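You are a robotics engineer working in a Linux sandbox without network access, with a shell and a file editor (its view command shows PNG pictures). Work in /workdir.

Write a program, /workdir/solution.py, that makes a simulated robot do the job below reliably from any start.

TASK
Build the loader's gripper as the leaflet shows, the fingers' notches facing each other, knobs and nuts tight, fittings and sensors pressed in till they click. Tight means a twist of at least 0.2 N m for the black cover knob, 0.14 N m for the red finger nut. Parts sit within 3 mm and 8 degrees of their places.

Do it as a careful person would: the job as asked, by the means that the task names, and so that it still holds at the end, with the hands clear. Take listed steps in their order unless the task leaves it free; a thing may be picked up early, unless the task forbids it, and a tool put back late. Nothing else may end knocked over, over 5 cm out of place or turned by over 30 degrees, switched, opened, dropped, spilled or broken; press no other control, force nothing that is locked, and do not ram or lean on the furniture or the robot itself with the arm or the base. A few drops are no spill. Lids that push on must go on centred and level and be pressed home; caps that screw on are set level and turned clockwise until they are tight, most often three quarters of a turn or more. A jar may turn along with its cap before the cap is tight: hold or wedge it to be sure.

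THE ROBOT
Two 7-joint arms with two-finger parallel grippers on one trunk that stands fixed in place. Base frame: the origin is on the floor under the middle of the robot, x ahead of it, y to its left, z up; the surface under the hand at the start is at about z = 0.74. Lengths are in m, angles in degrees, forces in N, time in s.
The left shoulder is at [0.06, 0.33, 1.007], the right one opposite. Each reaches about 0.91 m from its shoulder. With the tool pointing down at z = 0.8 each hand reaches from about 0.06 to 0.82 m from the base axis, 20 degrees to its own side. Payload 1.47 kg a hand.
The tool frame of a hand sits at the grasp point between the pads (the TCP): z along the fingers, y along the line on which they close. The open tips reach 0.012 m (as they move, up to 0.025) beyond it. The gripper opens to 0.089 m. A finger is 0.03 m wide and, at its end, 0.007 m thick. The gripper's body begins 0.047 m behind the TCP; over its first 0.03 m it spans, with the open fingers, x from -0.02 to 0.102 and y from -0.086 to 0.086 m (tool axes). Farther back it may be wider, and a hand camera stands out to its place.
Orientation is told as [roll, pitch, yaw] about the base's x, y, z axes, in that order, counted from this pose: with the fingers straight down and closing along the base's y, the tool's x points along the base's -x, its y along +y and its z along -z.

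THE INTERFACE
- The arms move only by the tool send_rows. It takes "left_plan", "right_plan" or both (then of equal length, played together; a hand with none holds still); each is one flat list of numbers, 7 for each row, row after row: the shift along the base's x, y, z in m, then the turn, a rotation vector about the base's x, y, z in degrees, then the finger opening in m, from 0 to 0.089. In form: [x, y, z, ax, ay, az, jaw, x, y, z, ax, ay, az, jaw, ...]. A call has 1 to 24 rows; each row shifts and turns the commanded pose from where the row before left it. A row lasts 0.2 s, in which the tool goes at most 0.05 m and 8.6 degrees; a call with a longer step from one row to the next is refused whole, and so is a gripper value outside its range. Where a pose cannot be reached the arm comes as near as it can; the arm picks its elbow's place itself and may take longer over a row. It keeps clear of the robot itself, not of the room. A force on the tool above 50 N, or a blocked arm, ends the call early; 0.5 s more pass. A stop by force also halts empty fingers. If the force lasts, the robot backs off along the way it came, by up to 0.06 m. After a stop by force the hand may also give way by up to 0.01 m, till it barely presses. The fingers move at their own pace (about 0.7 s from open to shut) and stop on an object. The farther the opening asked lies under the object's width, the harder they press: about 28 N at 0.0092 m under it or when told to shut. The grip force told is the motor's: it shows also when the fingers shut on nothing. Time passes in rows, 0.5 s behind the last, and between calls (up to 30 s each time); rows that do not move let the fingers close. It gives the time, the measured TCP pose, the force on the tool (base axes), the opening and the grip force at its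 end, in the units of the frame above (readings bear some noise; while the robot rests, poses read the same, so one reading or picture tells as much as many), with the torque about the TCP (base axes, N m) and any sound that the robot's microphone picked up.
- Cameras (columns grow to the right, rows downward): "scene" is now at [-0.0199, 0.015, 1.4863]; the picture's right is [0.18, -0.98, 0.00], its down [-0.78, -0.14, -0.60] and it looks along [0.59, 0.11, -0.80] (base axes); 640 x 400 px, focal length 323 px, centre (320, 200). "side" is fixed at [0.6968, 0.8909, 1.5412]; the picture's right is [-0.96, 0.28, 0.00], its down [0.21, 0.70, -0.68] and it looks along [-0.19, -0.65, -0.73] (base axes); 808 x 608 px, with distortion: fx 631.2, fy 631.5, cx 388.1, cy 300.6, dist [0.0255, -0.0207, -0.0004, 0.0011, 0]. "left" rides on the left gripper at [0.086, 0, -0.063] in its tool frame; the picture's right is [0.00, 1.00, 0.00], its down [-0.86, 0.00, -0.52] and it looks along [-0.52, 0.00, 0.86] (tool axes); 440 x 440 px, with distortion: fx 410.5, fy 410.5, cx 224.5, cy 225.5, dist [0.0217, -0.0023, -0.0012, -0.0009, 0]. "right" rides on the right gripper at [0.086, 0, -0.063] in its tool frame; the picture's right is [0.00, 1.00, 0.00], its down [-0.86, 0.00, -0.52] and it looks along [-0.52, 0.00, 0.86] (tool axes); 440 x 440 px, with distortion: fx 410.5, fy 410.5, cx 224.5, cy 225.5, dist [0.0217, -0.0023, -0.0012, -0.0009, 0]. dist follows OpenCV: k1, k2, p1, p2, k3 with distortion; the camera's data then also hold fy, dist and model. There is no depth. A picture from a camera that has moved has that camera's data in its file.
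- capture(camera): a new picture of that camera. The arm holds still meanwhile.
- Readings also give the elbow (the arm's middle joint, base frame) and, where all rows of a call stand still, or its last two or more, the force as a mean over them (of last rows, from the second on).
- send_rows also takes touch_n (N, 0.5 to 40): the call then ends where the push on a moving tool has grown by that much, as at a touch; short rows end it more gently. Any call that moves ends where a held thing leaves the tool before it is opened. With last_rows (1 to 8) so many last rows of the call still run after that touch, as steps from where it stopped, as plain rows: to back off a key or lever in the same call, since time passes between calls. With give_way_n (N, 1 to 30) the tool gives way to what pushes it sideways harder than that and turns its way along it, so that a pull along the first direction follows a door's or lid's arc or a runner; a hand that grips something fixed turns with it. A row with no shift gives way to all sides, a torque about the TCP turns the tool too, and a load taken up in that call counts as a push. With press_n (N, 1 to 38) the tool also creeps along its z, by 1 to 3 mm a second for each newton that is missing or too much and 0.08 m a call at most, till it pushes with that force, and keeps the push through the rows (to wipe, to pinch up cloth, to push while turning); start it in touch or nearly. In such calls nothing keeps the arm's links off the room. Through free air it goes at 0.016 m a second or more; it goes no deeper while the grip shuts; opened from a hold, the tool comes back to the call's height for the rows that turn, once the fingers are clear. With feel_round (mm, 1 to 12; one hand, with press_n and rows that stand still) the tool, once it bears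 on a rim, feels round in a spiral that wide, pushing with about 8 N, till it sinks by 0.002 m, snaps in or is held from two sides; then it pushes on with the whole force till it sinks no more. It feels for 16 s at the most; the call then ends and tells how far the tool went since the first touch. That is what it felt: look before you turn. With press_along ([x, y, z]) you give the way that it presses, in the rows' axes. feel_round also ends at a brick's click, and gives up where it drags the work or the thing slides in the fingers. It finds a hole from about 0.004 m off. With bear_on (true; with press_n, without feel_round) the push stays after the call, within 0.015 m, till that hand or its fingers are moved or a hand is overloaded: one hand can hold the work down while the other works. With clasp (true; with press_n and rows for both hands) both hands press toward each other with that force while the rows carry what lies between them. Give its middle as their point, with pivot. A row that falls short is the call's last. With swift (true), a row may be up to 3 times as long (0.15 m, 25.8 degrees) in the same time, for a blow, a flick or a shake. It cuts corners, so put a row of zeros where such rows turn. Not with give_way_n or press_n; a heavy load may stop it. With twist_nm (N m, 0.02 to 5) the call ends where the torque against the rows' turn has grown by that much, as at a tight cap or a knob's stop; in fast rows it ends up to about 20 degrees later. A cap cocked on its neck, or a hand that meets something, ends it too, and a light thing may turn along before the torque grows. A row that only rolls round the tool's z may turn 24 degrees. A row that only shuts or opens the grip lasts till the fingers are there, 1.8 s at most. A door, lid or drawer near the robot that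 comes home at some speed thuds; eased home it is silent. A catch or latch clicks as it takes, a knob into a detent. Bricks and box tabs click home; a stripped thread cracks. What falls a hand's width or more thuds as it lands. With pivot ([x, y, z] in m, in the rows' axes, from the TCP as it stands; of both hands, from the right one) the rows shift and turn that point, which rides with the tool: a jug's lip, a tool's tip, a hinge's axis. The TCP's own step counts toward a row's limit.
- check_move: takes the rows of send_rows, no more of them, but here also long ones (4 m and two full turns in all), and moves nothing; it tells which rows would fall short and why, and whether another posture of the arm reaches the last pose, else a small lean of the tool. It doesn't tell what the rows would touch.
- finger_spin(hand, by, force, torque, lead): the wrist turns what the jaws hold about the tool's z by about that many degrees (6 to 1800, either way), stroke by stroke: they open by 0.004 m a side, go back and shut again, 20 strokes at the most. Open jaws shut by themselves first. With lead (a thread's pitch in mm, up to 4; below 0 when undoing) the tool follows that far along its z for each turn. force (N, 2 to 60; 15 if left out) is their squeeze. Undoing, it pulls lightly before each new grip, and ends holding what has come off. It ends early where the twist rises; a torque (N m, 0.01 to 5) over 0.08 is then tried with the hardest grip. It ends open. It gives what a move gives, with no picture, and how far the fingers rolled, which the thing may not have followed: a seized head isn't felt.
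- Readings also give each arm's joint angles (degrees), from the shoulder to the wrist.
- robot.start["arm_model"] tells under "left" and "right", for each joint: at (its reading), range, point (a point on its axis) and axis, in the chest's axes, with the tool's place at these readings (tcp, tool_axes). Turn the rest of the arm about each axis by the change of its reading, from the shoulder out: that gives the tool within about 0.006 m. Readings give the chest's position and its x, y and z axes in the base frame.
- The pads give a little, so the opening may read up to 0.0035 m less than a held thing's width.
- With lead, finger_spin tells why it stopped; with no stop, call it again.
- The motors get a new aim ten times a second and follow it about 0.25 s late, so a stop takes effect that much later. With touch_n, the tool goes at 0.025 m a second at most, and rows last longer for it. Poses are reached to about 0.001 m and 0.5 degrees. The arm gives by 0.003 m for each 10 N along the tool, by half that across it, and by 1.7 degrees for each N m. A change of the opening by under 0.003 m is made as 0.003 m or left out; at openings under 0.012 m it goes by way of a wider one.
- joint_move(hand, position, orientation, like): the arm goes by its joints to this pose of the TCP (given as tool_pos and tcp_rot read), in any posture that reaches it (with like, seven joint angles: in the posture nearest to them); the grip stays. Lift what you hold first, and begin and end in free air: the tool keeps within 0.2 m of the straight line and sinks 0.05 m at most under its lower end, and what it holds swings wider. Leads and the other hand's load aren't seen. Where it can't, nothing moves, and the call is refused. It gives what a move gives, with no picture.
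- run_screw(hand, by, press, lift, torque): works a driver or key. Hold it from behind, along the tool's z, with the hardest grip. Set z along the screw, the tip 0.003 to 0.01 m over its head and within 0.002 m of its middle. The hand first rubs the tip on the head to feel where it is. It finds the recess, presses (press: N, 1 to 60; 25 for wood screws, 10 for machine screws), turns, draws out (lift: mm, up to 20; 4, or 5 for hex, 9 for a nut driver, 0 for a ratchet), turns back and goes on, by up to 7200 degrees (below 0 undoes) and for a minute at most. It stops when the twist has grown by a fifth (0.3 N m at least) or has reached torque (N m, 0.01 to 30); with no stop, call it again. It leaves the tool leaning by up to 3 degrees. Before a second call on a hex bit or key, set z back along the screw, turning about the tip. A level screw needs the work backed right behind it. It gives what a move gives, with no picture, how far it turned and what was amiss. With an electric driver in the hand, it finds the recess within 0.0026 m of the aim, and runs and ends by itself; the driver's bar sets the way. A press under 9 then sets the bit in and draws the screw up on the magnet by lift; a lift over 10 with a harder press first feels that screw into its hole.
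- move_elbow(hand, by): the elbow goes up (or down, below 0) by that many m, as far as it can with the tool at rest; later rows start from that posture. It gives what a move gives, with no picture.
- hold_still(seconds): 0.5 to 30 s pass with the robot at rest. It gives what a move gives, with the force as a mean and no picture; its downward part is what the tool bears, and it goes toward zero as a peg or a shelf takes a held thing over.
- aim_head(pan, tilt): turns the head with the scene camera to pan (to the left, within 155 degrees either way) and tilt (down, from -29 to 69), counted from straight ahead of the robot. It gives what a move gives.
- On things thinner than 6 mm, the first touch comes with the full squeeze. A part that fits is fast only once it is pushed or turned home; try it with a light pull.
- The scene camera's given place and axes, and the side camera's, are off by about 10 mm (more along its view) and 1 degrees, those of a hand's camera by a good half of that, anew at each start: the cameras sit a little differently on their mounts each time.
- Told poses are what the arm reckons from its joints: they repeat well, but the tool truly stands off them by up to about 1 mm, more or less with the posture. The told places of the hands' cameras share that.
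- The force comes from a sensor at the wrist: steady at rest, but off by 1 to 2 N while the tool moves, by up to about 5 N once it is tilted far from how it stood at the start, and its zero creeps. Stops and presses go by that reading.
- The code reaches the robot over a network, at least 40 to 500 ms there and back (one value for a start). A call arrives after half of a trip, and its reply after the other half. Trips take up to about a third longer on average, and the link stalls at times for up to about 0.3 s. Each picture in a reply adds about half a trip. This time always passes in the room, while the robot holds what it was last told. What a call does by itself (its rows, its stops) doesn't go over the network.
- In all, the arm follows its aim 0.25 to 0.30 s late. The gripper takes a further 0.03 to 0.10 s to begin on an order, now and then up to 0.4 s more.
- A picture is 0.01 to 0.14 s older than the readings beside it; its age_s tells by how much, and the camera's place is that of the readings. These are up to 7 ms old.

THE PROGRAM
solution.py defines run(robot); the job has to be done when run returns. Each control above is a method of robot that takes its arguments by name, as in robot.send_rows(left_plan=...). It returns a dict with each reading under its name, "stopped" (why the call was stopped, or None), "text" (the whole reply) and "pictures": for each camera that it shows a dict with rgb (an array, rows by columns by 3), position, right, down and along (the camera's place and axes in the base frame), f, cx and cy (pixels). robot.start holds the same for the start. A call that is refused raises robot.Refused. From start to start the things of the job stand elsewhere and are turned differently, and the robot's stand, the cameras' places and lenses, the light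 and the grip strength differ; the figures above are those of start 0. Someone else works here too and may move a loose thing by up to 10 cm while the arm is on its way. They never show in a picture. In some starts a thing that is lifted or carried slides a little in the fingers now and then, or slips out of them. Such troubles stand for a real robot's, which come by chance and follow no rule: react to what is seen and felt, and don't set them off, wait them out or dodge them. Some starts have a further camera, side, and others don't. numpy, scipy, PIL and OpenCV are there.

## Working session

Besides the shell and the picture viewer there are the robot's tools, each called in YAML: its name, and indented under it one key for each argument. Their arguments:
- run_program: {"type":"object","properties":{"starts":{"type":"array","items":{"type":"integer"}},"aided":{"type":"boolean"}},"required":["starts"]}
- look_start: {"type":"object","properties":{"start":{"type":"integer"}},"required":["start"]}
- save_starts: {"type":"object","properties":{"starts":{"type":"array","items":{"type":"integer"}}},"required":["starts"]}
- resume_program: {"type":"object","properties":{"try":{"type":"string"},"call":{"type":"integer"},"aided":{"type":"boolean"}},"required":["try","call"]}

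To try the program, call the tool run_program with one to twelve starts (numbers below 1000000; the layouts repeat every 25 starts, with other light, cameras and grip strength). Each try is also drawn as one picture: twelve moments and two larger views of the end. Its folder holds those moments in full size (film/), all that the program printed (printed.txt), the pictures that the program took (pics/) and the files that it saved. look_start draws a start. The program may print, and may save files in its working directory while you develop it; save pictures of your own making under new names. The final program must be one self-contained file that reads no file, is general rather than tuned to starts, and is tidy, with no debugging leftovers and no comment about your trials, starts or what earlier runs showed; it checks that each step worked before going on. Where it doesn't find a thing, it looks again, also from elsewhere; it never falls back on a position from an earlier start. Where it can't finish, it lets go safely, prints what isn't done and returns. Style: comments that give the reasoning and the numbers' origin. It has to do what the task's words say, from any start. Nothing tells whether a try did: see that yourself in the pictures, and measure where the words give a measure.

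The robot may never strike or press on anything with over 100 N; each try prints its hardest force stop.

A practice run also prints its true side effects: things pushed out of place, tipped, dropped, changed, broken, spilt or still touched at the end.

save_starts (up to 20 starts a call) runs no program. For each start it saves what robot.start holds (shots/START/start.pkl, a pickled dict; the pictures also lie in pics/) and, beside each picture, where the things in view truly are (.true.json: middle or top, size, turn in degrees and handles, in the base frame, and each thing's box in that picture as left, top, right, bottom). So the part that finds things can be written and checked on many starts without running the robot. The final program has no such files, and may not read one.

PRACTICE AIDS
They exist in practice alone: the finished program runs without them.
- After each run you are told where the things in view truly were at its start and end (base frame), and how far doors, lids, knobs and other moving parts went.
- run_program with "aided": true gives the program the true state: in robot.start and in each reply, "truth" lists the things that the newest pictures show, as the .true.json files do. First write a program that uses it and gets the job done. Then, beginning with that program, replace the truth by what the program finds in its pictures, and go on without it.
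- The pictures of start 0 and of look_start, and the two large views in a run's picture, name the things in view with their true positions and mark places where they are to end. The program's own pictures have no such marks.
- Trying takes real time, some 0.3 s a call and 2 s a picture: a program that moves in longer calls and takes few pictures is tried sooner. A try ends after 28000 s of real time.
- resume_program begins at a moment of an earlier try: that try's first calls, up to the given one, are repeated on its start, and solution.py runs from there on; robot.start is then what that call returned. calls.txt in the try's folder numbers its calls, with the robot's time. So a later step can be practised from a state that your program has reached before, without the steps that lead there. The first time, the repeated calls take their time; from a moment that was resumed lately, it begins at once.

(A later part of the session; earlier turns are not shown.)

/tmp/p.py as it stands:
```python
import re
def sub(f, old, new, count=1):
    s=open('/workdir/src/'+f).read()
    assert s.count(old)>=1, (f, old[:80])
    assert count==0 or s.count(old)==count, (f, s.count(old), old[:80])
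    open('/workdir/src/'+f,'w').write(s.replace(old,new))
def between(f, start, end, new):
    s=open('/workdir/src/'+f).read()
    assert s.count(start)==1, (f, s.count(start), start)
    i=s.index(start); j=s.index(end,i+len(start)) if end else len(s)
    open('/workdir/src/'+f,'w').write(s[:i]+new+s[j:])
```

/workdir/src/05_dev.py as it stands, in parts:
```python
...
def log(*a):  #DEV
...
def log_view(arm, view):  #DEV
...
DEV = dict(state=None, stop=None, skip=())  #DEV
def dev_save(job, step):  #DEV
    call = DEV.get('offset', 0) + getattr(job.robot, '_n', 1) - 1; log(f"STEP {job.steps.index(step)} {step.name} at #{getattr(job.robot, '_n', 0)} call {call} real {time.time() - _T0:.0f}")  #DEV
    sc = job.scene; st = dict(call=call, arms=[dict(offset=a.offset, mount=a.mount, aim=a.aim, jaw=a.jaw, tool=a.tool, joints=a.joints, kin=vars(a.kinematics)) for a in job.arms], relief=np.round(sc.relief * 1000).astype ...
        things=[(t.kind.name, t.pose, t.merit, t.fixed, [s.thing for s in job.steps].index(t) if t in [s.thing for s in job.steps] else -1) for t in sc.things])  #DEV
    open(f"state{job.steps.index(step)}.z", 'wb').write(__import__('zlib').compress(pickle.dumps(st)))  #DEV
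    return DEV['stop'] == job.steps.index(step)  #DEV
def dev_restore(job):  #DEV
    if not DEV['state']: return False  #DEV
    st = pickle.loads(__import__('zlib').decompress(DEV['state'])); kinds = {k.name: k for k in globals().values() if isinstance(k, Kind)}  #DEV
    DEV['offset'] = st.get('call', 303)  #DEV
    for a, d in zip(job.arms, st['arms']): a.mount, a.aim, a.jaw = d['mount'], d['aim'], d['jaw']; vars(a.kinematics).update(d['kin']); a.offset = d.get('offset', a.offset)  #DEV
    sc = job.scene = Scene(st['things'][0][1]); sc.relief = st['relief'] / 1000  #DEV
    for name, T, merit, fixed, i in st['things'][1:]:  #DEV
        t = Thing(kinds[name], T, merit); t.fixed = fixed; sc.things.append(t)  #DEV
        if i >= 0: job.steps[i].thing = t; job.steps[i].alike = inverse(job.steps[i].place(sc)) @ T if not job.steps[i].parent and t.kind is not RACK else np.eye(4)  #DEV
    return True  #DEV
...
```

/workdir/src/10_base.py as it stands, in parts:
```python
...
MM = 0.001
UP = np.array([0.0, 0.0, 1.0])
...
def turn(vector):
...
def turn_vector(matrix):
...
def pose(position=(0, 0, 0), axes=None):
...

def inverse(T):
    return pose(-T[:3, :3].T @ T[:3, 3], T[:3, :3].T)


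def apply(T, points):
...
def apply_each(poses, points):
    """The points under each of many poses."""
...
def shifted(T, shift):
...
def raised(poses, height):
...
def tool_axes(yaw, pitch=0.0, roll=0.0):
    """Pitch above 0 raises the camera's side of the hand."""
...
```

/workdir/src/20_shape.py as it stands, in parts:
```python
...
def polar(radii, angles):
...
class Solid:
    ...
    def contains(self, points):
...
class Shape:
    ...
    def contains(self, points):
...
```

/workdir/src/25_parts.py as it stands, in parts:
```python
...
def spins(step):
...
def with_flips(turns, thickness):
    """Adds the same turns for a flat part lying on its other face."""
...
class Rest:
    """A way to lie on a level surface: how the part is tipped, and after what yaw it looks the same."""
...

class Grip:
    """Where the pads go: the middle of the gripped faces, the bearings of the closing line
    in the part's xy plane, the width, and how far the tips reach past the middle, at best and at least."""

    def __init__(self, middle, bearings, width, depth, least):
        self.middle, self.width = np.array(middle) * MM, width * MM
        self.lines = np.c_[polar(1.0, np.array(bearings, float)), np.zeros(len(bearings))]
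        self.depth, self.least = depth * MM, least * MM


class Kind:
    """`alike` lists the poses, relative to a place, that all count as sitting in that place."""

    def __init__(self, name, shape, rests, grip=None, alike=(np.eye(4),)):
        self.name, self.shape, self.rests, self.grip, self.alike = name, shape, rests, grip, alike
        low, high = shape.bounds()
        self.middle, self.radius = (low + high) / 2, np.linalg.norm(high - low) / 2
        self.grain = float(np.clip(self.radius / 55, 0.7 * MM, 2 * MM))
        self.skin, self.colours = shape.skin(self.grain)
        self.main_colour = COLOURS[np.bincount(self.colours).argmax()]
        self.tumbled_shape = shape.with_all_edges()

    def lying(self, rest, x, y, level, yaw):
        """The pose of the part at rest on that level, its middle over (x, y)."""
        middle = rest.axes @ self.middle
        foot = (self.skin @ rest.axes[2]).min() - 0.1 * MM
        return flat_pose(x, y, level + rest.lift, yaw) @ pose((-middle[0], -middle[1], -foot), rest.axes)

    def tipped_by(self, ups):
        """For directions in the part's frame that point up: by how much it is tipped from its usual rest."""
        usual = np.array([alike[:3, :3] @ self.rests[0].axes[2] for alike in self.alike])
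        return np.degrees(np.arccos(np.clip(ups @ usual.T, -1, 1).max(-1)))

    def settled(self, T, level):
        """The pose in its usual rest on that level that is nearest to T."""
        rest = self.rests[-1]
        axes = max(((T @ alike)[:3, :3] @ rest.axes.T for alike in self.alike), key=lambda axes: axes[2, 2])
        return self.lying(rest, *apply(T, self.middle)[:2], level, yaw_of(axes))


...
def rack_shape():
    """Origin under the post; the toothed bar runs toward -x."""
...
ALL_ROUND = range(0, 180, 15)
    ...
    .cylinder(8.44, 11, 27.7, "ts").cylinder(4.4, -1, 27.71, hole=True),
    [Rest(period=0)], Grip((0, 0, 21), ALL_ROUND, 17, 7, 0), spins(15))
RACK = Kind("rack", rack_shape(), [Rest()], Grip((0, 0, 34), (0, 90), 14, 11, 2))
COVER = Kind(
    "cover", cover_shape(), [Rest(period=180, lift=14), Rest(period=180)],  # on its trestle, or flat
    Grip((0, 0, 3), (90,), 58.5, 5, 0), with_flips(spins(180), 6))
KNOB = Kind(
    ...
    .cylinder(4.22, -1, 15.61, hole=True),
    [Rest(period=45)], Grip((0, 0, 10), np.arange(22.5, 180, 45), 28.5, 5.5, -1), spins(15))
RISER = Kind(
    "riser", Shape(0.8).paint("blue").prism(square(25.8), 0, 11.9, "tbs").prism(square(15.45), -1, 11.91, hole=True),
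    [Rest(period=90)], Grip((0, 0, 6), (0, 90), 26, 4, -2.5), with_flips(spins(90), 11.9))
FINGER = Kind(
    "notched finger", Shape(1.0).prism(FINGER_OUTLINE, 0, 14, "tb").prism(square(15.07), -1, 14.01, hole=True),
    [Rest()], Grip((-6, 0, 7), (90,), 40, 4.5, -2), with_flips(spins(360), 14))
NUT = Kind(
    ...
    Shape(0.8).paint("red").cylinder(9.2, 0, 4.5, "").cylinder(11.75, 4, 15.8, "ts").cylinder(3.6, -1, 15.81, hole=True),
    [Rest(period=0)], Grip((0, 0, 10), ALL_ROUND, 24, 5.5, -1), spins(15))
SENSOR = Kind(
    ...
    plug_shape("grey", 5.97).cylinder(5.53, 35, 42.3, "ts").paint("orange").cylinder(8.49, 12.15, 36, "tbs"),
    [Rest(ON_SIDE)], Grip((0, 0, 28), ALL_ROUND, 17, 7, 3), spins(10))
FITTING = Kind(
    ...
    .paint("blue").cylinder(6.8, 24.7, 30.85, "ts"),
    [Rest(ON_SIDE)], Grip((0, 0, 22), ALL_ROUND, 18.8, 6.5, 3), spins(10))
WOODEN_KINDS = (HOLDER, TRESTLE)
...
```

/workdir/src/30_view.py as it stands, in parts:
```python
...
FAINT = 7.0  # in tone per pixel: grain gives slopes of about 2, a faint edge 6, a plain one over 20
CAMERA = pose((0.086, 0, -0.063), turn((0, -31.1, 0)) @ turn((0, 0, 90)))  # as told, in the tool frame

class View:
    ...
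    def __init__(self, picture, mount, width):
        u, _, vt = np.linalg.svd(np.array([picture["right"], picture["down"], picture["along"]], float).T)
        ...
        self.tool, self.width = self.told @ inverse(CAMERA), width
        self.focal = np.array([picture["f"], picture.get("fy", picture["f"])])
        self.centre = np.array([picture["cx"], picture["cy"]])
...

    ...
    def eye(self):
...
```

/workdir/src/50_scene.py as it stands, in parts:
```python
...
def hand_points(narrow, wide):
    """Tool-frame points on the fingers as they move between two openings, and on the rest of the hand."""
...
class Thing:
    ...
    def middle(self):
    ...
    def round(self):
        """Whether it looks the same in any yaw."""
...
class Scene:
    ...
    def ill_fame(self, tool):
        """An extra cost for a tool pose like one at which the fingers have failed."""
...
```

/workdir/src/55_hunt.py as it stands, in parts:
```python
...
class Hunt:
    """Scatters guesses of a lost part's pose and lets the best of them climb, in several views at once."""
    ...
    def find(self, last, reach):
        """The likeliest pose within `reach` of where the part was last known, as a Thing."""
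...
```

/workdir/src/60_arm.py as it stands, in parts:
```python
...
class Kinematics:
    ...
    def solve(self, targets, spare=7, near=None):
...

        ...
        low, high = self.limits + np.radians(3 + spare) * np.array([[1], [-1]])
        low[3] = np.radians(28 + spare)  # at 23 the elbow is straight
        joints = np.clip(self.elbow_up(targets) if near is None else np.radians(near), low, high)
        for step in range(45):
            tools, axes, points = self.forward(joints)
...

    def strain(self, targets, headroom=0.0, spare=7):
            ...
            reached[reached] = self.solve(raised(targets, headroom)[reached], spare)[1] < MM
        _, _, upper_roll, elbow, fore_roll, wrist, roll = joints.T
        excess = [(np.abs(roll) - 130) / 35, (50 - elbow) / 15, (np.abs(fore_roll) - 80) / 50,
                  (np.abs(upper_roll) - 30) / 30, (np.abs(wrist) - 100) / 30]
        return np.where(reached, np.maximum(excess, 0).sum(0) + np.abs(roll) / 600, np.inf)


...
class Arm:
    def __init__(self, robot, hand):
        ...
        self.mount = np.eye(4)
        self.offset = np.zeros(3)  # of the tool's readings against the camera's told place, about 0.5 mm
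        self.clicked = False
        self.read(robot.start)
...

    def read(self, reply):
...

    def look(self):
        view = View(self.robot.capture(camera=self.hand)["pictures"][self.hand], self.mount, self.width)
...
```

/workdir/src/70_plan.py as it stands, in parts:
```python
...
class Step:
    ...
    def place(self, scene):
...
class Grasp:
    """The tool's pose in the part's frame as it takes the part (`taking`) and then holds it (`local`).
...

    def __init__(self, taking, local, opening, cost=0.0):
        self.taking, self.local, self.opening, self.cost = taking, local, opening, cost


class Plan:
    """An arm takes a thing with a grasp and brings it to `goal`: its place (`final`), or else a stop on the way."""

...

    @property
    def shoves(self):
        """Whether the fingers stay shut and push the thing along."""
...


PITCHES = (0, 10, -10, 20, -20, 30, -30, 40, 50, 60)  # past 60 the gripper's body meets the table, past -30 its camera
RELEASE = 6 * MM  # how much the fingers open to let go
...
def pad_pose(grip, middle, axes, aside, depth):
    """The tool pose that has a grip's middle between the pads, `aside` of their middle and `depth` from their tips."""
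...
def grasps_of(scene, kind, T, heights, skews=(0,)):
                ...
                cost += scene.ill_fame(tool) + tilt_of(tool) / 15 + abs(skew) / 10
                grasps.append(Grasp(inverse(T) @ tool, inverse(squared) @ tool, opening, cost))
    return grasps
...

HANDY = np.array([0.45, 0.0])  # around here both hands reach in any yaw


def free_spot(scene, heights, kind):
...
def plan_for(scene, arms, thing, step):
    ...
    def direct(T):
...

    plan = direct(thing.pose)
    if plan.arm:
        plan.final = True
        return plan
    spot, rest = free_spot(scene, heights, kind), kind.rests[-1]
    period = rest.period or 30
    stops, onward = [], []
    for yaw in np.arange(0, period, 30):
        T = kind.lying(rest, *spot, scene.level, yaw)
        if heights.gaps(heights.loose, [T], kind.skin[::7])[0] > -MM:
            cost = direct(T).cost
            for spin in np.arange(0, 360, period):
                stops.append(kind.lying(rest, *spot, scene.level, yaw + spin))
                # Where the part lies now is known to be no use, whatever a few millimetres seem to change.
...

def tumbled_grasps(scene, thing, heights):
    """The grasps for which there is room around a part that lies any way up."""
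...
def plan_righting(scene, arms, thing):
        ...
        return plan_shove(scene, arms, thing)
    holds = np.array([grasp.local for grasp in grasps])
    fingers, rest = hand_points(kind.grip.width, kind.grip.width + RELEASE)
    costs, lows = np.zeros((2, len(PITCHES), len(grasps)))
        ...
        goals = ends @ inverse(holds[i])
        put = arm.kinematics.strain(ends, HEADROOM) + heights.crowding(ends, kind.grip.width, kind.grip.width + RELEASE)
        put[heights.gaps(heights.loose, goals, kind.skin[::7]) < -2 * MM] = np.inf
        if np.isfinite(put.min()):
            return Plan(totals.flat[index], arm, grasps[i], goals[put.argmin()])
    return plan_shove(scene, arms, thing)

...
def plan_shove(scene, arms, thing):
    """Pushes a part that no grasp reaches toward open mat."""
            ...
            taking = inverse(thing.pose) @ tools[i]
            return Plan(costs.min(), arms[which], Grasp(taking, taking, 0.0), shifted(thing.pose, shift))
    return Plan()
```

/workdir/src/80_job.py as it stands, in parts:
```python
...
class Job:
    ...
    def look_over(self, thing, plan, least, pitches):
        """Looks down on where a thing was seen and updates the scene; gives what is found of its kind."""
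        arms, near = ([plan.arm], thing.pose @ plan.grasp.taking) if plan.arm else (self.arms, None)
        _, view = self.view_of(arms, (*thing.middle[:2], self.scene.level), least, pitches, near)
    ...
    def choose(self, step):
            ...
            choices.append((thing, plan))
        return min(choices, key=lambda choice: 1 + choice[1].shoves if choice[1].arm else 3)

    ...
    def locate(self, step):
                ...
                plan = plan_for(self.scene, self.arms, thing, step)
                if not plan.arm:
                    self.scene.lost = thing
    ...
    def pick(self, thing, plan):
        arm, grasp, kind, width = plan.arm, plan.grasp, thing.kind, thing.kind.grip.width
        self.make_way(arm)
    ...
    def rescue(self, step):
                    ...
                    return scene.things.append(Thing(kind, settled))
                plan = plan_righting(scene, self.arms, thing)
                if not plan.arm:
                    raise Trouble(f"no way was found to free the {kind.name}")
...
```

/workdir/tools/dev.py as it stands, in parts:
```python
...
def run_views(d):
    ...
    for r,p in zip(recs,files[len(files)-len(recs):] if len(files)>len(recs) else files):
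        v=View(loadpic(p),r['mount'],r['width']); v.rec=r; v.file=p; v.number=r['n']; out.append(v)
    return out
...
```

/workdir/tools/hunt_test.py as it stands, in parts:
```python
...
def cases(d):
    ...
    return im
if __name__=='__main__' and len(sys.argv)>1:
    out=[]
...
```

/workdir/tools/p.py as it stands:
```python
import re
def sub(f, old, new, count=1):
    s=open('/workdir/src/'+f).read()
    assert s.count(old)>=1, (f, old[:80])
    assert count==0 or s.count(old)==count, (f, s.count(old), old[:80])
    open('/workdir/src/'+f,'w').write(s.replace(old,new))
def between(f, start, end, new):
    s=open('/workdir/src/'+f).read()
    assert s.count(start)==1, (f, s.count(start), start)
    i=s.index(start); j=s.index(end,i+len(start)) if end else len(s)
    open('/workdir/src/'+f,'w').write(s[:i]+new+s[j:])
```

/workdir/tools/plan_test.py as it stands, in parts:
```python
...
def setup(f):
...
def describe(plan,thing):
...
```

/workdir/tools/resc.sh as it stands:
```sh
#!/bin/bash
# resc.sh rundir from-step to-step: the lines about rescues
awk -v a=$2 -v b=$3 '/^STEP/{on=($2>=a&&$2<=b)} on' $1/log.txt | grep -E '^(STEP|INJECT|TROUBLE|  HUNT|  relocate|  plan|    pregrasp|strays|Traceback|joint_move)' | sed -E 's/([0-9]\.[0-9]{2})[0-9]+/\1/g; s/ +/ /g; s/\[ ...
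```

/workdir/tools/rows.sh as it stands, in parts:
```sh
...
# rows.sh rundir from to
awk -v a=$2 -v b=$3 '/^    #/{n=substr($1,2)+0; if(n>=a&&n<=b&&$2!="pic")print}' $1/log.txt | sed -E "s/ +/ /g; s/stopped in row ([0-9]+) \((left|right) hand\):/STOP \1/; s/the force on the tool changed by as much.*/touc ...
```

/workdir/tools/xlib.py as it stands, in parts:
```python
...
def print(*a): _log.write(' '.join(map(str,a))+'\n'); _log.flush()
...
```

```bash
cd /workdir && grep -h "^    rack " runs/021_start{75,76,77,78,79,80,81,90,95,96}/log.txt | awk '{print $2}' | sort -n | awk '{a[NR]=$1} END{print NR, a[1],a[2],a[3],a[int(NR*.05)],a[int(NR*.5)],a[NR]}'; grep -h -E "centring" runs/02[01]*/log.txt | awk '{printf "%.1f ", $2}'; echo; for s in 75 76 78 79 80 81 90 95 96; do echo $s $(grep -h "^    rack " runs/021_start$s/log.txt | tail -5 | sed -E 's/.*at \[ *([-0-9.]+).*/\1/'); done; grep -h "  sits" runs/021*/log.txt | awk '{k=($2=="left"||$2=="right")?$3:$2; s=($2=="left"||$2=="right")?($3=="notched"?$5:$4):$3; if(!(k in m)||s<m[k])m[k]=s; n[k]++} END{for(k in m)print k,n[k],m[k]}'; bash tools/resc.sh runs/021_start90 1 2;  bash tools/resc.sh runs/021_start90 12 13; bash tools/resc.sh runs/021_start96 1 2; bash tools/resc.sh runs/021_start78 1 2
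```

```text
151 0.5763 0.6062 0.6212 0.6358 0.8096 0.9021
-1.1 1.2 1.3 -1.7 1.6 -2.3 1.0 -1.0 -1.0 -1.3 1.8 -1.5 -2.0 1.1 3.9 
75 0.1071 -1.2234 1.196 0.6903 0.7845
76 -0.4496 -0.1033 -0.8866 -0.3316 -0.4596
78 0.3231 0.5335 -1.023 -0.8883 -1.0774
79 0.316 -0.2005 -1.7195 0.0229 0.1029
80 0.7926 -1.5196 -2.307 -0.3893 -0.2574
81 0.3321 -0.7621 -1.0414 -0.2535 -0.2562
90 1.0207 -0.751 -0.9998 -0.0889 -0.2903
95 -0.7356 0.3527 1.7558 -0.0707 -0.152
96 -0.2482 -0.0627 0.2952 -0.7987 -0.5959
pinion 12 0.8008
fitting 36 0.7723
nut 22 0
notched 22 0.6887
sensor 37 0.5462
riser 22 0.7555
knob 23 0.6957
cover 12 0.8644
rack 25 0.8064
STEP 1 left rack at #64 call 63 real 225
 plan left 0.19 0 [0.61 0.10 0.77] 0.02
 pregrasp rack 0.85 [0.40 0.18 0.] -0.03
STEP 2 right rack at #89 call 88 real 263
 plan left 0.06 0 [0.61 -0.00 0.77] 0.02
 pregrasp rack 0.02 [0.28 -0.14 0.] -0.48
TROUBLE the rack is no longer where it was seen 
 plan left 0.08 0 [0.61 -0.00 0.77] 0.02
 pregrasp rack 0.86 [-0.55 0.30 0.] 0.00
STEP 12 left fitting at #647 call 646 real 1177
 relocate left 12.99 30 30 [0.75 0.12 0.74] [0.45 0. 0.74] 0
 pregrasp fitting 0.66 [-0.05 -0.17 0.] -0.31
 plan right 7.70 60 [0.56 0.07 0.75] 0.03
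 pregrasp fitting 0.78 [-0.18 -0.45 0.] -0.11
STEP 13 right fitting at #730 call 729 real 1258
 relocate left shove 2.62 0 0 [0.69 -0.00 0.74] [0.71 0.02 0.74] 0
 relocate right 10.92 10 10 [0.71 0.02 0.74] [0.45 0. 0.74] 0
 pregrasp fitting 0.77 [0.34 -0.17 0.] -0.36
TROUBLE the fitting slipped out of the fingers 
 HUNT fitting 0.14 merit 0.77 [725.45 -18.89 747.38] from [672.71 34.71 837.74] tipped 0.74 [786, 789, 791] [0.82 0.79 0.76]
 HUNT fitting 0.02 merit 0.76 [725.08 -19.09 748.75] from [725.45 -18.89 747.38] tipped 0.40 [804, 807, 811] [0.82 0.79 0.76]
 relocate right 10.24 10 10 [0.72 -0.01 0.74] [0.45 0. 0.74] 0
 pregrasp fitting 0.79 [0.47 -0.45 0.] 0.02
 plan right 7.69 60 [0.56 0.02 0.75] 0.03
 pregrasp fitting 0.77 [-1.20 -0.21 0.] -0.06
STEP 1 left rack at #63 call 62 real 157
 plan left 0.09 0 [0.61 0.15 0.77] 0.02
 pregrasp rack 0.01 [-0.40 1.50 0.] -0.87
TROUBLE the rack is no longer where it was seen 
 plan left 0.11 0 [0.61 0.15 0.77] 0.02
 pregrasp rack 0.79 [0.28 -0.08 0.] -0.04
STEP 2 right rack at #102 call 101 real 223
 plan left 0.25 0 [0.61 0.04 0.77] 0.02
 pregrasp rack 0.81 [0.21 -0.31 0.] -0.02
STEP 1 left rack at #74 call 73 real 267
 plan left 0.18 0 [0.67 0.00 0.77] 0.02
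 pregrasp rack 0.87 [-0.01 -0.55 0.] -0.02
TROUBLE the rack slipped out of the fingers 
 HUNT rack 0.14 merit 0.84 [467.64 228.56 768.05] from [458.29 240.71 830.20] tipped 0.38 [101, 105, 108] [0.84 0.90 0.83]
 HUNT rack 0.02 merit 0.83 [467.18 228.45 767.85] from [467.64 228.56 768.05] tipped 0.31 [112, 114, 116] [0.88 0.84 0.82]
 plan left 0.18 0 [0.67 0.00 0.77] 0.02
 pregrasp rack 0.89 [0.39 -0.57 0.] 0.10
STEP 2 right rack at #139 call 138 real 376
 plan right 0.10 0 [0.67 -0.10 0.77] 0.02
 pregrasp rack 0.86 [0.18 0.06 0.] -0.12
```

```bash
cd /workdir && cat > /tmp/e.py <<'E'
exec(open('/workdir/tools/p.py').read())
sub('10_base.py', '''def inverse(T):
    return pose(-T[:3, :3].T @ T[:3, 3], T[:3, :3].T)
''', '''def inverse(T):
    return np.linalg.inv(T)  # with the transpose, rounding errors would grow at each update of a pose
''')
between('30_view.py', 'CAMERA = pose(', '        self.focal =', '''CAMERA = pose((0.086, 0, -0.063), turn((0, -31.1, 0)) @ turn((0, 0, 90)))  # in the tool frame, to some mm


def told_pose(picture):
    u, _, vt = np.linalg.svd(np.array([picture["right"], picture["down"], picture["along"]], float).T)
    return pose(picture["position"], u @ vt)


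class View:
    """A picture of a hand's camera, taken at that pose of the tool and with the fingers at `width`."""

    def __init__(self, picture, mount, tool, width):
        self.told, self.tool, self.width = told_pose(picture), tool, width
''')
sub('60_arm.py', '''        self.offset = np.zeros(3)  # of the tool's readings against the camera's told place, about 0.5 mm
''', '''        self.offset = np.zeros(3)  # of the tool's readings against the camera's told places, about 0.5 mm
        self.pairs = []  # for each picture, the tool's pose as read and the camera's as told
''')
between('60_arm.py', '    def look(self):', None, '''    def steady(self, told):
        """Takes the tool's pose from the camera's told one, which scatters less than the readings.

        Where the camera sits on the hand differs between starts; least squares over all pictures tell it.
        """
        self.pairs.append((shifted(self.tool, -self.offset), told))
        tools, cameras = np.transpose(self.pairs, (1, 0, 2, 3))
        rows = [np.c_[axes, np.eye(3)] for axes in [*tools[:, :3, :3], np.zeros((3, 3))]]  # the last keeps the offset small
        gaps = np.r_[(cameras - tools)[:, :3, 3].ravel(), 0, 0, 0]
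        place, self.offset = np.split(np.linalg.lstsq(np.concatenate(rows), gaps, rcond=None)[0], 2)
        axes = Rotation.from_matrix(tools[:, :3, :3].transpose(0, 2, 1) @ cameras[:, :3, :3]).mean().as_matrix()
        self.tool = told @ inverse(pose(place, axes))
        if len(self.pairs) % 20 == 9: log("    camera", self.hand, (place - CAMERA[:3, 3]) * 1000, turn_vector(axes @ CAMERA[:3, :3].T), self.offset * 1000)  #DEV

    def look(self):
        self.read(self.robot.capture(camera=self.hand))
        picture = self.reply["pictures"][self.hand]
        self.steady(told_pose(picture))
        view = View(picture, self.mount, self.tool, self.width)  #DEV
        log_view(self, view)  #DEV
        return view  #DEV
        return View(picture, self.mount, self.tool, self.width)  #FINAL
''')
sub('05_dev.py', "arms=[dict(offset=a.offset,", "arms=[dict(pairs=a.pairs, offset=a.offset,")
sub('05_dev.py', "a.offset = d.get('offset', a.offset)", "a.offset = d.get('offset', a.offset); a.pairs = d.get('pairs', [])")
sub('60_arm.py', '''        low[3] = np.radians(28 + spare)  # at 23 the elbow is straight
''', '''        low[3] = np.radians(28 + spare)  # at 23 the elbow is straight
        high[0] = np.radians(83 - spare)  # past 85 the upper arm meets the trunk
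''')
sub('60_arm.py', '''        _, _, upper_roll, elbow, fore_roll, wrist, roll = joints.T
        excess = [(np.abs(roll) - 130) / 35, (50 - elbow) / 15, (np.abs(fore_roll) - 80) / 50,
''', '''        inward, _, upper_roll, elbow, fore_roll, wrist, roll = joints.T
        excess = [(np.abs(roll) - 130) / 35, (50 - elbow) / 15, (np.abs(fore_roll) - 80) / 50, (inward - 55) / 15,
''')
between('70_plan.py', '    plan = direct(thing.pose)\n', '    spot, rest = free_spot', '''    straight = direct(thing.pose)
    straight.final = straight.arm is not None
    if straight.cost < AWKWARD:
        return straight
''')
sub('70_plan.py', '''            cost = direct(T).cost
''', '''            cost = direct(T).cost
            cost = cost if cost < AWKWARD else np.inf
''')
sub('70_plan.py', '''            return plan
    return plan_shove(scene, arms, thing)


def tumbled''', '''            return plan
    return straight if straight.final else plan_shove(scene, arms, thing)


def tumbled''')
sub('70_plan.py', '''HANDY = np.array([0.45, 0.0])  # around here both hands reach in any yaw
''', '''HANDY = np.array([0.45, 0.0])  # around here both hands reach in any yaw
AWKWARD = 14  # a cost; turning a plug upright costs 7 at the least, and a grasp that has failed 8 more
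''')
E
python3 /tmp/e.py && sed -i "s/v=View(loadpic(p),r\['mount'\],r\['width'\])/v=View(loadpic(p),r['mount'],r['tool'],r['width'])/" tools/dev.py && grep -n "view.tool\|View(" src/*.py | cut -c1-140; export OMP_NUM_THREADS=1 OPENBLAS_NUM_THREADS=1 && (python3 /tmp/t2.py 0 > /tmp/o0 2>&1 & python3 /tmp/t2.py 1 > /tmp/o1 2>&1; wait; cat /tmp/o0 /tmp/o1 | sed -E "s/final=True shove=False //g; s/ tool=[^]]*\] goal=[^]]*\]//g; s/ tipped=[0-9]+//g; s/ tilt=[^']*//g; s/(left|right) //g; s/runs.*state0.z//; s/'//g" | cut -c1-200)
```

```text
src/60_arm.py:241:        view = View(picture, self.mount, self.tool, self.width)  #DEV
src/60_arm.py:244:        return View(picture, self.mount, self.tool, self.width)  #FINAL
0  11 [riser: via 8, fitting: via 8, fitting: cost=8.2, fitting: via 16, fitting: cost=8.1, sensor: via 7]
2  8 [nut: via 1, nut: via 2, fitting: cost=10.3, fitting: via 17, fitting: cost=8.1, sensor: cost=10.6]
4  16 [nut: via 1, nut: via 4, fitting: via 8, fitting: via 11, sensor: via 13, sensor: via 17]
6  9 [fitting: cost=9.2, fitting: via 19, fitting: cost=8.1, sensor: via 8]
8  6 [notched finger: via 3, fitting: cost=9.2, fitting: via 10, fitting: cost=8.1, sensor: cost=8.4]
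10  3 [fitting: cost=8.1, fitting: cost=10.3, sensor: cost=8.4, sensor: cost=8.7]
12  4 [fitting: cost=10.1, fitting: cost=9.0, sensor: via 8]
14  6 [fitting: cost=8.2, fitting: via 8, fitting: cost=8.1, sensor: cost=8.9, sensor: cost=8.3]
16  13 [nut: via 2, fitting: via 10, fitting: cost=8.1, fitting: via 8, fitting: cost=8.1, sensor: via 8, sensor: via 7]
18  3 [fitting: cost=9.3, fitting: cost=8.7]
20  9 [nut: via 3, fitting: via 9, fitting: cost=8.1, fitting: shove 4, fitting: cost=9.2, sensor: cost=9.0]
22  10 [notched finger: via 9, fitting: cost=8.2, fitting: via 11, fitting: cost=8.2, sensor: via 8]
24  4 [riser: via 10, fitting: cost=9.1, fitting: via 8, fitting: cost=8.2, sensor: cost=8.2, sensor: cost=9.3]
1  8 [knob: via 1, fitting: cost=8.8, fitting: via 8, fitting: cost=8.1, sensor: cost=9.4, sensor: via 7]
3  9 [knob: via 3, fitting: via 8, fitting: via 17, sensor: cost=8.1]
5  10 [knob: via 2, fitting: via 10, fitting: cost=8.1, fitting: via 8, fitting: cost=8.1, sensor: cost=8.8]
7  12 [nut: via 2, fitting: via 8, fitting: cost=8.1, fitting: via 8, fitting: cost=8.1, sensor: cost=8.6, sensor: via 9]
9  7 [fitting: cost=11.1, fitting: via 15, fitting: cost=8.1, sensor: cost=8.8, sensor: via 20]
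11  8 [fitting: cost=9.5, fitting: via 12, fitting: cost=8.1, sensor: via 7]
13  12 [fitting: via 9, fitting: cost=9.0, fitting: via 8, fitting: cost=8.1, sensor: via 23, sensor: via 7]
15  15 [nut: via 2, fitting: via 13, fitting: cost=8.1, fitting: shove 2, fitting: shove 2, fitting: via 9, fitting: cost=8.1, sensor: cost=8.1, sensor: via 7]
17  5 [fitting: cost=8.2, fitting: via 8, fitting: cost=8.1]
19  5 [fitting: cost=9.7, fitting: cost=9.6, sensor: cost=8.3]
21  8 [nut: via 1, fitting: cost=9.1, fitting: via 9, fitting: cost=8.7, sensor: via 7]
23  5 [fitting: cost=8.7, fitting: via 9, fitting: cost=8.1, sensor: cost=8.3]
```

```bash
cd /workdir && cat > /tmp/e.py <<'E'
exec(open('/workdir/tools/p.py').read())
between('25_parts.py', 'class Grip:', 'class Kind:', '''class Grip:
    """Where the pads go: the middle of the gripped faces, the bearings of the closing line in the part's
    xy plane (None for its z), the width, and how far the tips reach past the middle, at best and at least."""

    def __init__(self, middle, bearings, width, depth=5, least=0):
        self.middle, self.width = np.array(middle) * MM, width * MM
        self.lines = UP[None] if bearings is None else np.c_[polar(1.0, np.array(bearings, float)), np.zeros(len(bearings))]
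        self.depth, self.least = depth * MM, least * MM


''')
sub('25_parts.py', '''    """`alike` lists the poses, relative to a place, that all count as sitting in that place."""

    def __init__(self, name, shape, rests, grip=None, alike=(np.eye(4),)):
        self.name, self.shape, self.rests, self.grip, self.alike = name, shape, rests, grip, alike
''', '''    """`alike` lists the poses, relative to a place, that all count as sitting in that place.
    The part is mounted with `grip`; its `spare_grips` only serve to free it from a tight spot."""

    def __init__(self, name, shape, rests, grip=None, alike=(np.eye(4),), spare_grips=()):
        self.name, self.shape, self.rests, self.alike = name, shape, rests, alike
        self.grip, self.spare_grips = grip, spare_grips
''')
sub('25_parts.py', '''Grip((0, 0, 21), ALL_ROUND, 17, 7, 0), spins(15))''', '''Grip((0, 0, 21), ALL_ROUND, 17, 7, 0), spins(15), [Grip((0, 0, 14), None, 27.7)])''')
sub('25_parts.py', '''RACK = Kind("rack", rack_shape(), [Rest()], Grip((0, 0, 34), (0, 90), 14, 11, 2))''', '''RACK = Kind(
    "rack", rack_shape(), [Rest()], Grip((0, 0, 34), (0, 90), 14, 11, 2),
    spare_grips=[Grip((0, 0, 5.6), (90,), 45.3), Grip((0, -6, 5.6), (0,), 27.2),  # its foot, and its bar
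                 Grip((-35, 17, 5.6), (90,), 11.5), Grip((-35, 17, 5.6), None, 11.3)])''')
sub('25_parts.py', '''    Grip((0, 0, 3), (90,), 58.5, 5, 0), with_flips(spins(180), 6))''', '''    Grip((0, 0, 3), (90,), 58.5, 5, 0), with_flips(spins(180), 6),
    [Grip((x, 0, 3), (90,), 58.5) for x in (-40, 40)] + [Grip((0, y, 3), None, 6) for y in (-20, 20)])''')
sub('25_parts.py', '''28.5, 5.5, -1), spins(15))''', '''28.5, 5.5, -1), spins(15), [Grip((0, 0, 7.8), None, 15.6)])''')
sub('25_parts.py', '''26, 4, -2.5), with_flips(spins(90), 11.9))''', '''26, 4, -2.5), with_flips(spins(90), 11.9), [Grip((0, 0, 6), None, 12)])''')
sub('25_parts.py', '''40, 4.5, -2), with_flips(spins(360), 14))''', '''40, 4.5, -2), with_flips(spins(360), 14),
    [Grip((-6, y, 7), None, 14) for y in (-12, 12)] + [Grip((-12.5, 0, 7), (0,), 52.3)])''')
sub('25_parts.py', '''24, 5.5, -1), spins(15))''', '''24, 5.5, -1), spins(15), [Grip((0, 0, 7.9), None, 15.8)])''')
sub('25_parts.py', '''17, 7, 3), spins(10))''', '''17, 7, 3), spins(10), [Grip((0, 0, 21.2), None, 42.3)])''')
sub('25_parts.py', '''18.8, 6.5, 3), spins(10))''', '''18.8, 6.5, 3), spins(10), [Grip((0, 0, 15.4), None, 30.9)])''')

sub('70_plan.py', '''    def __init__(self, taking, local, opening, cost=0.0):
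        self.taking, self.local, self.opening, self.cost = taking, local, opening, cost
''', '''    def __init__(self, taking, local, width, opening, cost=0.0):
        self.taking, self.local, self.width, self.opening, self.cost = taking, local, width, opening, cost
''')
sub('70_plan.py', "inverse(squared) @ tool, opening, cost)", "inverse(squared) @ tool, grip.width, opening, cost)")
sub('70_plan.py', "Grasp(taking, taking, 0.0)", "Grasp(taking, taking, 0.0, 0.0)")
sub('70_plan.py', "    return straight if straight.final else plan_shove(scene, arms, thing)", "    return straight or plan_shove(scene, arms, thing) or plan_righting(scene, arms, thing)")
sub('70_plan.py', '''    @property
    def shoves(self):''', '''    def __bool__(self):
        return self.arm is not None

    @property
    def shoves(self):''')
sub('70_plan.py', "straight.final = straight.arm is not None", "straight.final = bool(straight)")
sub('70_plan.py', "        if plan.arm:\n            return plan", "        if plan:\n            return plan")
between('70_plan.py', 'def tumbled_grasps(', '    holds = np.array(', '''def tumbled_grasps(scene, thing, grip, heights):
    """The grasps for which there is room around a part that lies any way up."""
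    T, tools, costs = thing.pose, [], []
    for line in np.r_[grip.lines, -grip.lines]:
        x, y, z = T[:3, :3] @ line
        roll = np.degrees(np.arcsin(np.clip(z, -1, 1)))
        square_on = turn((0, 0, np.degrees(np.arctan2(-x, y)))) @ turn((roll, 0, 0))
        for pitch in PITCHES if abs(roll) < 42 else ():
            axes = square_on @ tool_axes(0, pitch)
            for along, aside, depth in itertools.product((0,) if line[2] else (0, -3, 2), (0, -5, 5, -10, 10), (5, 2)):  # mm
                tools.append(pad_pose(grip, apply(T, grip.middle + along * MM * UP), axes, aside * MM, depth * MM))
                costs.append(abs(roll) / 10 + abs(pitch) / 30 + abs(along) / 4 + abs(aside) / 10 + (5 - depth) / 2)
    tools, costs, grasps = np.reshape(tools, (-1, 4, 4)), np.array(costs), []
    for opening, dearer in ((grip.width + 12 * MM, 0), (grip.width + 6 * MM, 1)):
        crowding = heights.crowding(tools, grip.width, opening)
        hand = np.concatenate(hand_points(opening, opening))[::2]
        fits = np.isfinite(crowding)
        for rise in (0, 0.007, 0.015, 0.03):  # nor may the hand meet the part itself on its way down
            fits[fits] = ~thing.kind.shape.contains(apply_each(inverse(T) @ raised(tools[fits], rise), hand)).any(1)
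        grasps += [Grasp(inverse(T) @ tool, inverse(T) @ tool, grip.width, opening, cost + dearer + scene.ill_fame(tool))
                   for tool, cost in zip(tools[fits], (costs + crowding)[fits])]
        tools, costs = tools[~fits], costs[~fits]
    return grasps


def plan_righting(scene, arms, thing):
    """Lays a tumbled part on the open mat, turned toward its usual rest as far as the hand can pitch."""
    heights = scene.heights(without=thing)
    plans = [righting_by(scene, arms, thing, grip, heights) for grip in (thing.kind.grip, *thing.kind.spare_grips)]
    return min(plans, key=lambda plan: plan.cost + 3 * (plan is not plans[0]))


def righting_by(scene, arms, thing, grip, heights):
    kind, grasps = thing.kind, tumbled_grasps(scene, thing, grip, heights)
    if not grasps:
        return Plan()
''')
sub('70_plan.py', "    fingers, rest = hand_points(kind.grip.width, kind.grip.width + RELEASE)", "    fingers, rest = hand_points(grip.width, grip.width + RELEASE)")
sub('70_plan.py', "heights.crowding(ends, kind.grip.width, kind.grip.width + RELEASE)", "heights.crowding(ends, grip.width, grip.width + RELEASE)")
sub('70_plan.py', "goals[put.argmin()])\n    return plan_shove(scene, arms, thing)", "goals[put.argmin()])\n    return Plan()")
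sub('80_job.py', "plan.grasp, thing.kind, thing.kind.grip.width", "plan.grasp, thing.kind, plan.grasp.width")
sub('80_job.py', "                plan = plan_righting(scene, self.arms, thing)\n                if not plan.arm:", "                plan = plan_righting(scene, self.arms, thing) or plan_shove(scene, self.arms, thing)\n                if not plan:")
sub('80_job.py', "if not plan.arm:", "if not plan:", 0)
sub('80_job.py', "if plan.arm else (self.arms, None)", "if plan else (self.arms, None)")
sub('80_job.py', "if choice[1].arm else 3", "if choice[1] else 3")
E
python3 /tmp/e.py && cat > /tmp/t4.py <<'E'
exec(open('/workdir/tools/hunt_test.py').read().replace("if __name__=='__main__'","if 0"))
for d in sys.argv[1:]:
    _,arms,steps=setup(d+'/state0.z')
    for sc,views,last,reach in cases(d):
        if reach>0.1: continue
        f=Hunt(sc,last.kind,views).find(last,reach); k=f.kind
        if f.merit<0.52: print(d[-7:],views[0].number,k.name,'low',round(f.merit,2)); continue
        if k.tipped_by(f.pose[2,:3])<7 and f.middle[2]<apply(k.settled(f.pose,sc.level),k.middle)[2]+.0025: continue
        sc.things.append(f); sc.lost=f; t0=time.time()
        p=plan_righting(sc,arms,f) or plan_shove(sc,arms,f)
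        print(d[-7:],views[0].number,k.name,round(f.merit,2),((f.middle-sc.body.pose[:3,3])*1000).round(),'tip',round(k.tipped_by(f.pose[2,:3])),'w',p.grasp.width if p else None,re.sub(r'final=\S+ | tool=.*\] ',' ',describe(p,f)),round(time.time()-t0,1),flush=True)
E
export OMP_NUM_THREADS=1 OPENBLAS_NUM_THREADS=1; (python3 /tmp/t4.py runs/020_start65 runs/020_start74 runs/020_start54 > /tmp/o0 2>&1 & python3 /tmp/t4.py runs/020_start71 runs/020_start51 > /tmp/o1 2>&1; wait; cat /tmp/o0 /tmp/o1 | cut -c1-190)
```

```text
start65 84 pinion 0.76 [97. 56. 10.] tip 100 w 0.017 left  shove=False cost=12.0 tilt=10 yaw=-133 open=29 tipped=30 endtilt=60 1.4
start65 568 riser 0.59 [73.  8. 11.] tip 89 w 0.026000000000000002 left  shove=False cost=12.6 tilt=20 yaw=96 open=32 tipped=21 endtilt=50 0.6
start65 609 riser 0.68 [110.  16.   7.] tip 90 w 0.026000000000000002 left  shove=False cost=4.8 tilt=10 yaw=105 open=38 tipped=20 endtilt=60 0.6
start65 1188 fitting 0.82 [-46. -29.  39.] tip 0 w 0.0309 left  shove=False cost=2.1 tilt=0 yaw=-12 open=43 tipped=0 endtilt=0 1.2
start65 1223 fitting low 0.05
start74 161 cover 0.89 [61. 29.  8.] tip 9 w 0.0 left  shove=True cost=1.3 tilt=0 yaw=0 open=0 tipped=9 endtilt=0 1.6
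start74 198 cover 0.85 [63. -5.  8.] tip 9 w 0.0 left  shove=True cost=1.2 tilt=0 yaw=0 open=0 tipped=9 endtilt=0 1.4
start74 230 cover 0.86 [ 65. -42.   8.] tip 9 w 0.0 right  shove=True cost=1.2 tilt=0 yaw=0 open=0 tipped=9 endtilt=0 1.4
start74 250 cover 0.85 [66. -7.  8.] tip 9 w 0.0 left  shove=True cost=1.2 tilt=0 yaw=0 open=0 tipped=9 endtilt=0 1.5
start74 283 cover 0.8 [ 69. -42.   7.] tip 9 w 0.0 right  shove=True cost=0.3 tilt=0 yaw=0 open=0 tipped=9 endtilt=0 1.4
start74 301 cover 0.88 [ 73. -39.   7.] tip 6 w 0.0 left  shove=True cost=3.4 tilt=20 yaw=-15 open=0 tipped=6 endtilt=20 1.3
start74 337 cover 0.9 [ 80. -11.   7.] tip 6 w 0.0585 left  shove=False cost=3.9 tilt=11 yaw=-83 open=70 tipped=1 endtilt=10 0.7
start74 421 cover 0.85 [-0.  0. 51.] tip 0 w 0.0585 right  shove=False cost=0.9 tilt=0 yaw=90 open=70 tipped=0 endtilt=0 1.1
start74 895 notched finger 0.84 [-101.    3.   11.] tip 9 w 0.04 left  shove=False cost=3.9 tilt=13 yaw=-49 open=52 tipped=4 endtilt=10 0.7
start74 1231 nut 0.69 [  80. -255.   23.] tip 0 w 0.024 right  shove=False cost=0.0 tilt=0 yaw=15 open=36 tipped=0 endtilt=0 3.8
start74 1285 nut 0.66 [-177.  -46.   11.] tip 58 w 0.024 left  shove=False cost=1.6 tilt=3 yaw=-150 open=36 tipped=2 endtilt=60 2.5
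start54 322 cover 0.84 [108. 113.  11.] tip 4 w 0.0585 left  shove=False cost=2.0 tilt=20 yaw=-84 open=70 tipped=6 endtilt=30 1.4
start54 440 knob 0.69 [-0. 98. 69.] tip 2 w 0.0285 left  shove=False cost=0.3 tilt=2 yaw=-60 open=40 tipped=1 endtilt=0 2.3
start54 640 riser 0.77 [ 1. 54. 61.] tip 0 w 0.026000000000000002 left  shove=False cost=1.6 tilt=0 yaw=-90 open=38 tipped=0 endtilt=0 0.6
start71 204 cover 0.87 [ 70. 137.  16.] tip 9 w 0.0585 left  shove=False cost=4.7 tilt=13 yaw=-83 open=70 tipped=1 endtilt=10 1.0
start71 232 cover 0.81 [ 66. 125.  16.] tip 7 w 0.0585 left  shove=False cost=1.7 tilt=7 yaw=-89 open=70 tipped=1 endtilt=0 1.0
start71 249 cover 0.81 [ 66. 125.  16.] tip 8 w 0.0585 left  shove=False cost=1.5 tilt=8 yaw=-89 open=70 tipped=1 endtilt=0 1.0
start71 267 cover 0.82 [ 66. 125.  15.] tip 7 w 0.0585 left  shove=False cost=1.5 tilt=7 yaw=-89 open=70 tipped=1 endtilt=0 0.9
start71 286 cover 0.83 [ 66. 124.  15.] tip 7 w 0.0585 left  shove=False cost=1.5 tilt=7 yaw=-90 open=70 tipped=1 endtilt=0 1.0
start71 313 cover 0.87 [62. -2. 15.] tip 5 w 0.0 left  shove=True cost=1.4 tilt=0 yaw=15 open=0 tipped=5 endtilt=0 0.8
start71 352 cover 0.87 [ 66. -53.  14.] tip 3 w None NONE 0.8
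start71 376 cover 0.86 [ 66. -53.  14.] tip 2 w None NONE 0.8
start71 413 cover 0.84 [ 66. -53.  15.] tip 3 w 0.0 right  shove=True cost=0.3 tilt=0 yaw=-15 open=0 tipped=3 endtilt=0 0.9
start71 439 cover 0.86 [ 66. -53.  15.] tip 3 w 0.0 right  shove=True cost=0.3 tilt=0 yaw=-15 open=0 tipped=3 endtilt=0 0.9
start71 458 cover 0.88 [ 66. -53.  14.] tip 2 w None NONE 0.9
start71 466 cover 0.88 [ 66. -53.  14.] tip 2 w None NONE 0.9
start71 474 cover 0.88 [ 66. -53.  14.] tip 2 w None NONE 1.0
start71 482 cover 0.88 [ 66. -53.  14.] tip 2 w None NONE 0.9
start71 490 cover 0.88 [ 66. -53.  14.] tip 2 w None NONE 1.0
start51 218 rack 0.67 [-96.  14.  47.] tip 24 w 0.014 right  shove=False cost=0.4 tilt=0 yaw=17 open=26 tipped=4 endtilt=20 3.0
start51 346 cover 0.8 [ 65. 162.  18.] tip 13 w 0.0585 left  shove=False cost=2.0 tilt=16 yaw=-89 open=70 tipped=4 endtilt=10 1.3
start51 405 cover 0.77 [ 59. 163.  17.] tip 13 w 0.0585 left  shove=False cost=1.6 tilt=12 yaw=-89 open=70 tipped=3 endtilt=0 1.3
start51 518 knob 0.62 [ 54. 110.   9.] tip 8 w 0.0285 left  shove=False cost=2.3 tilt=1 yaw=11 open=40 tipped=2 endtilt=10 1.1
start51 909 notched finger 0.8 [ -2. -84.  76.] tip 1 w 0.04 right  shove=False cost=0.2 tilt=0 yaw=92 open=52 tipped=1 endtilt=0 1.0
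start51 1074 nut 0.73 [ 0. 53. 96.] tip 1 w 0.024 right  shove=False cost=0.1 tilt=0 yaw=28 open=36 tipped=1 endtilt=0 8.0
start51 1110 nut 0.59 [-168.   51.   12.] tip 87 w 0.024 left  shove=False cost=3.0 tilt=10 yaw=-142 open=36 tipped=17 endtilt=60 2.1
start51 1271 nut 0.8 [-65. -48.  38.] tip 1 w 0.024 right  shove=False cost=0.2 tilt=0 yaw=15 open=36 tipped=1 endtilt=0 5.1
start51 1313 nut 0.56 [-165.   47.   13.] tip 90 w 0.024 right  shove=False cost=2.8 tilt=20 yaw=139 open=36 tipped=10 endtilt=60 2.1
```

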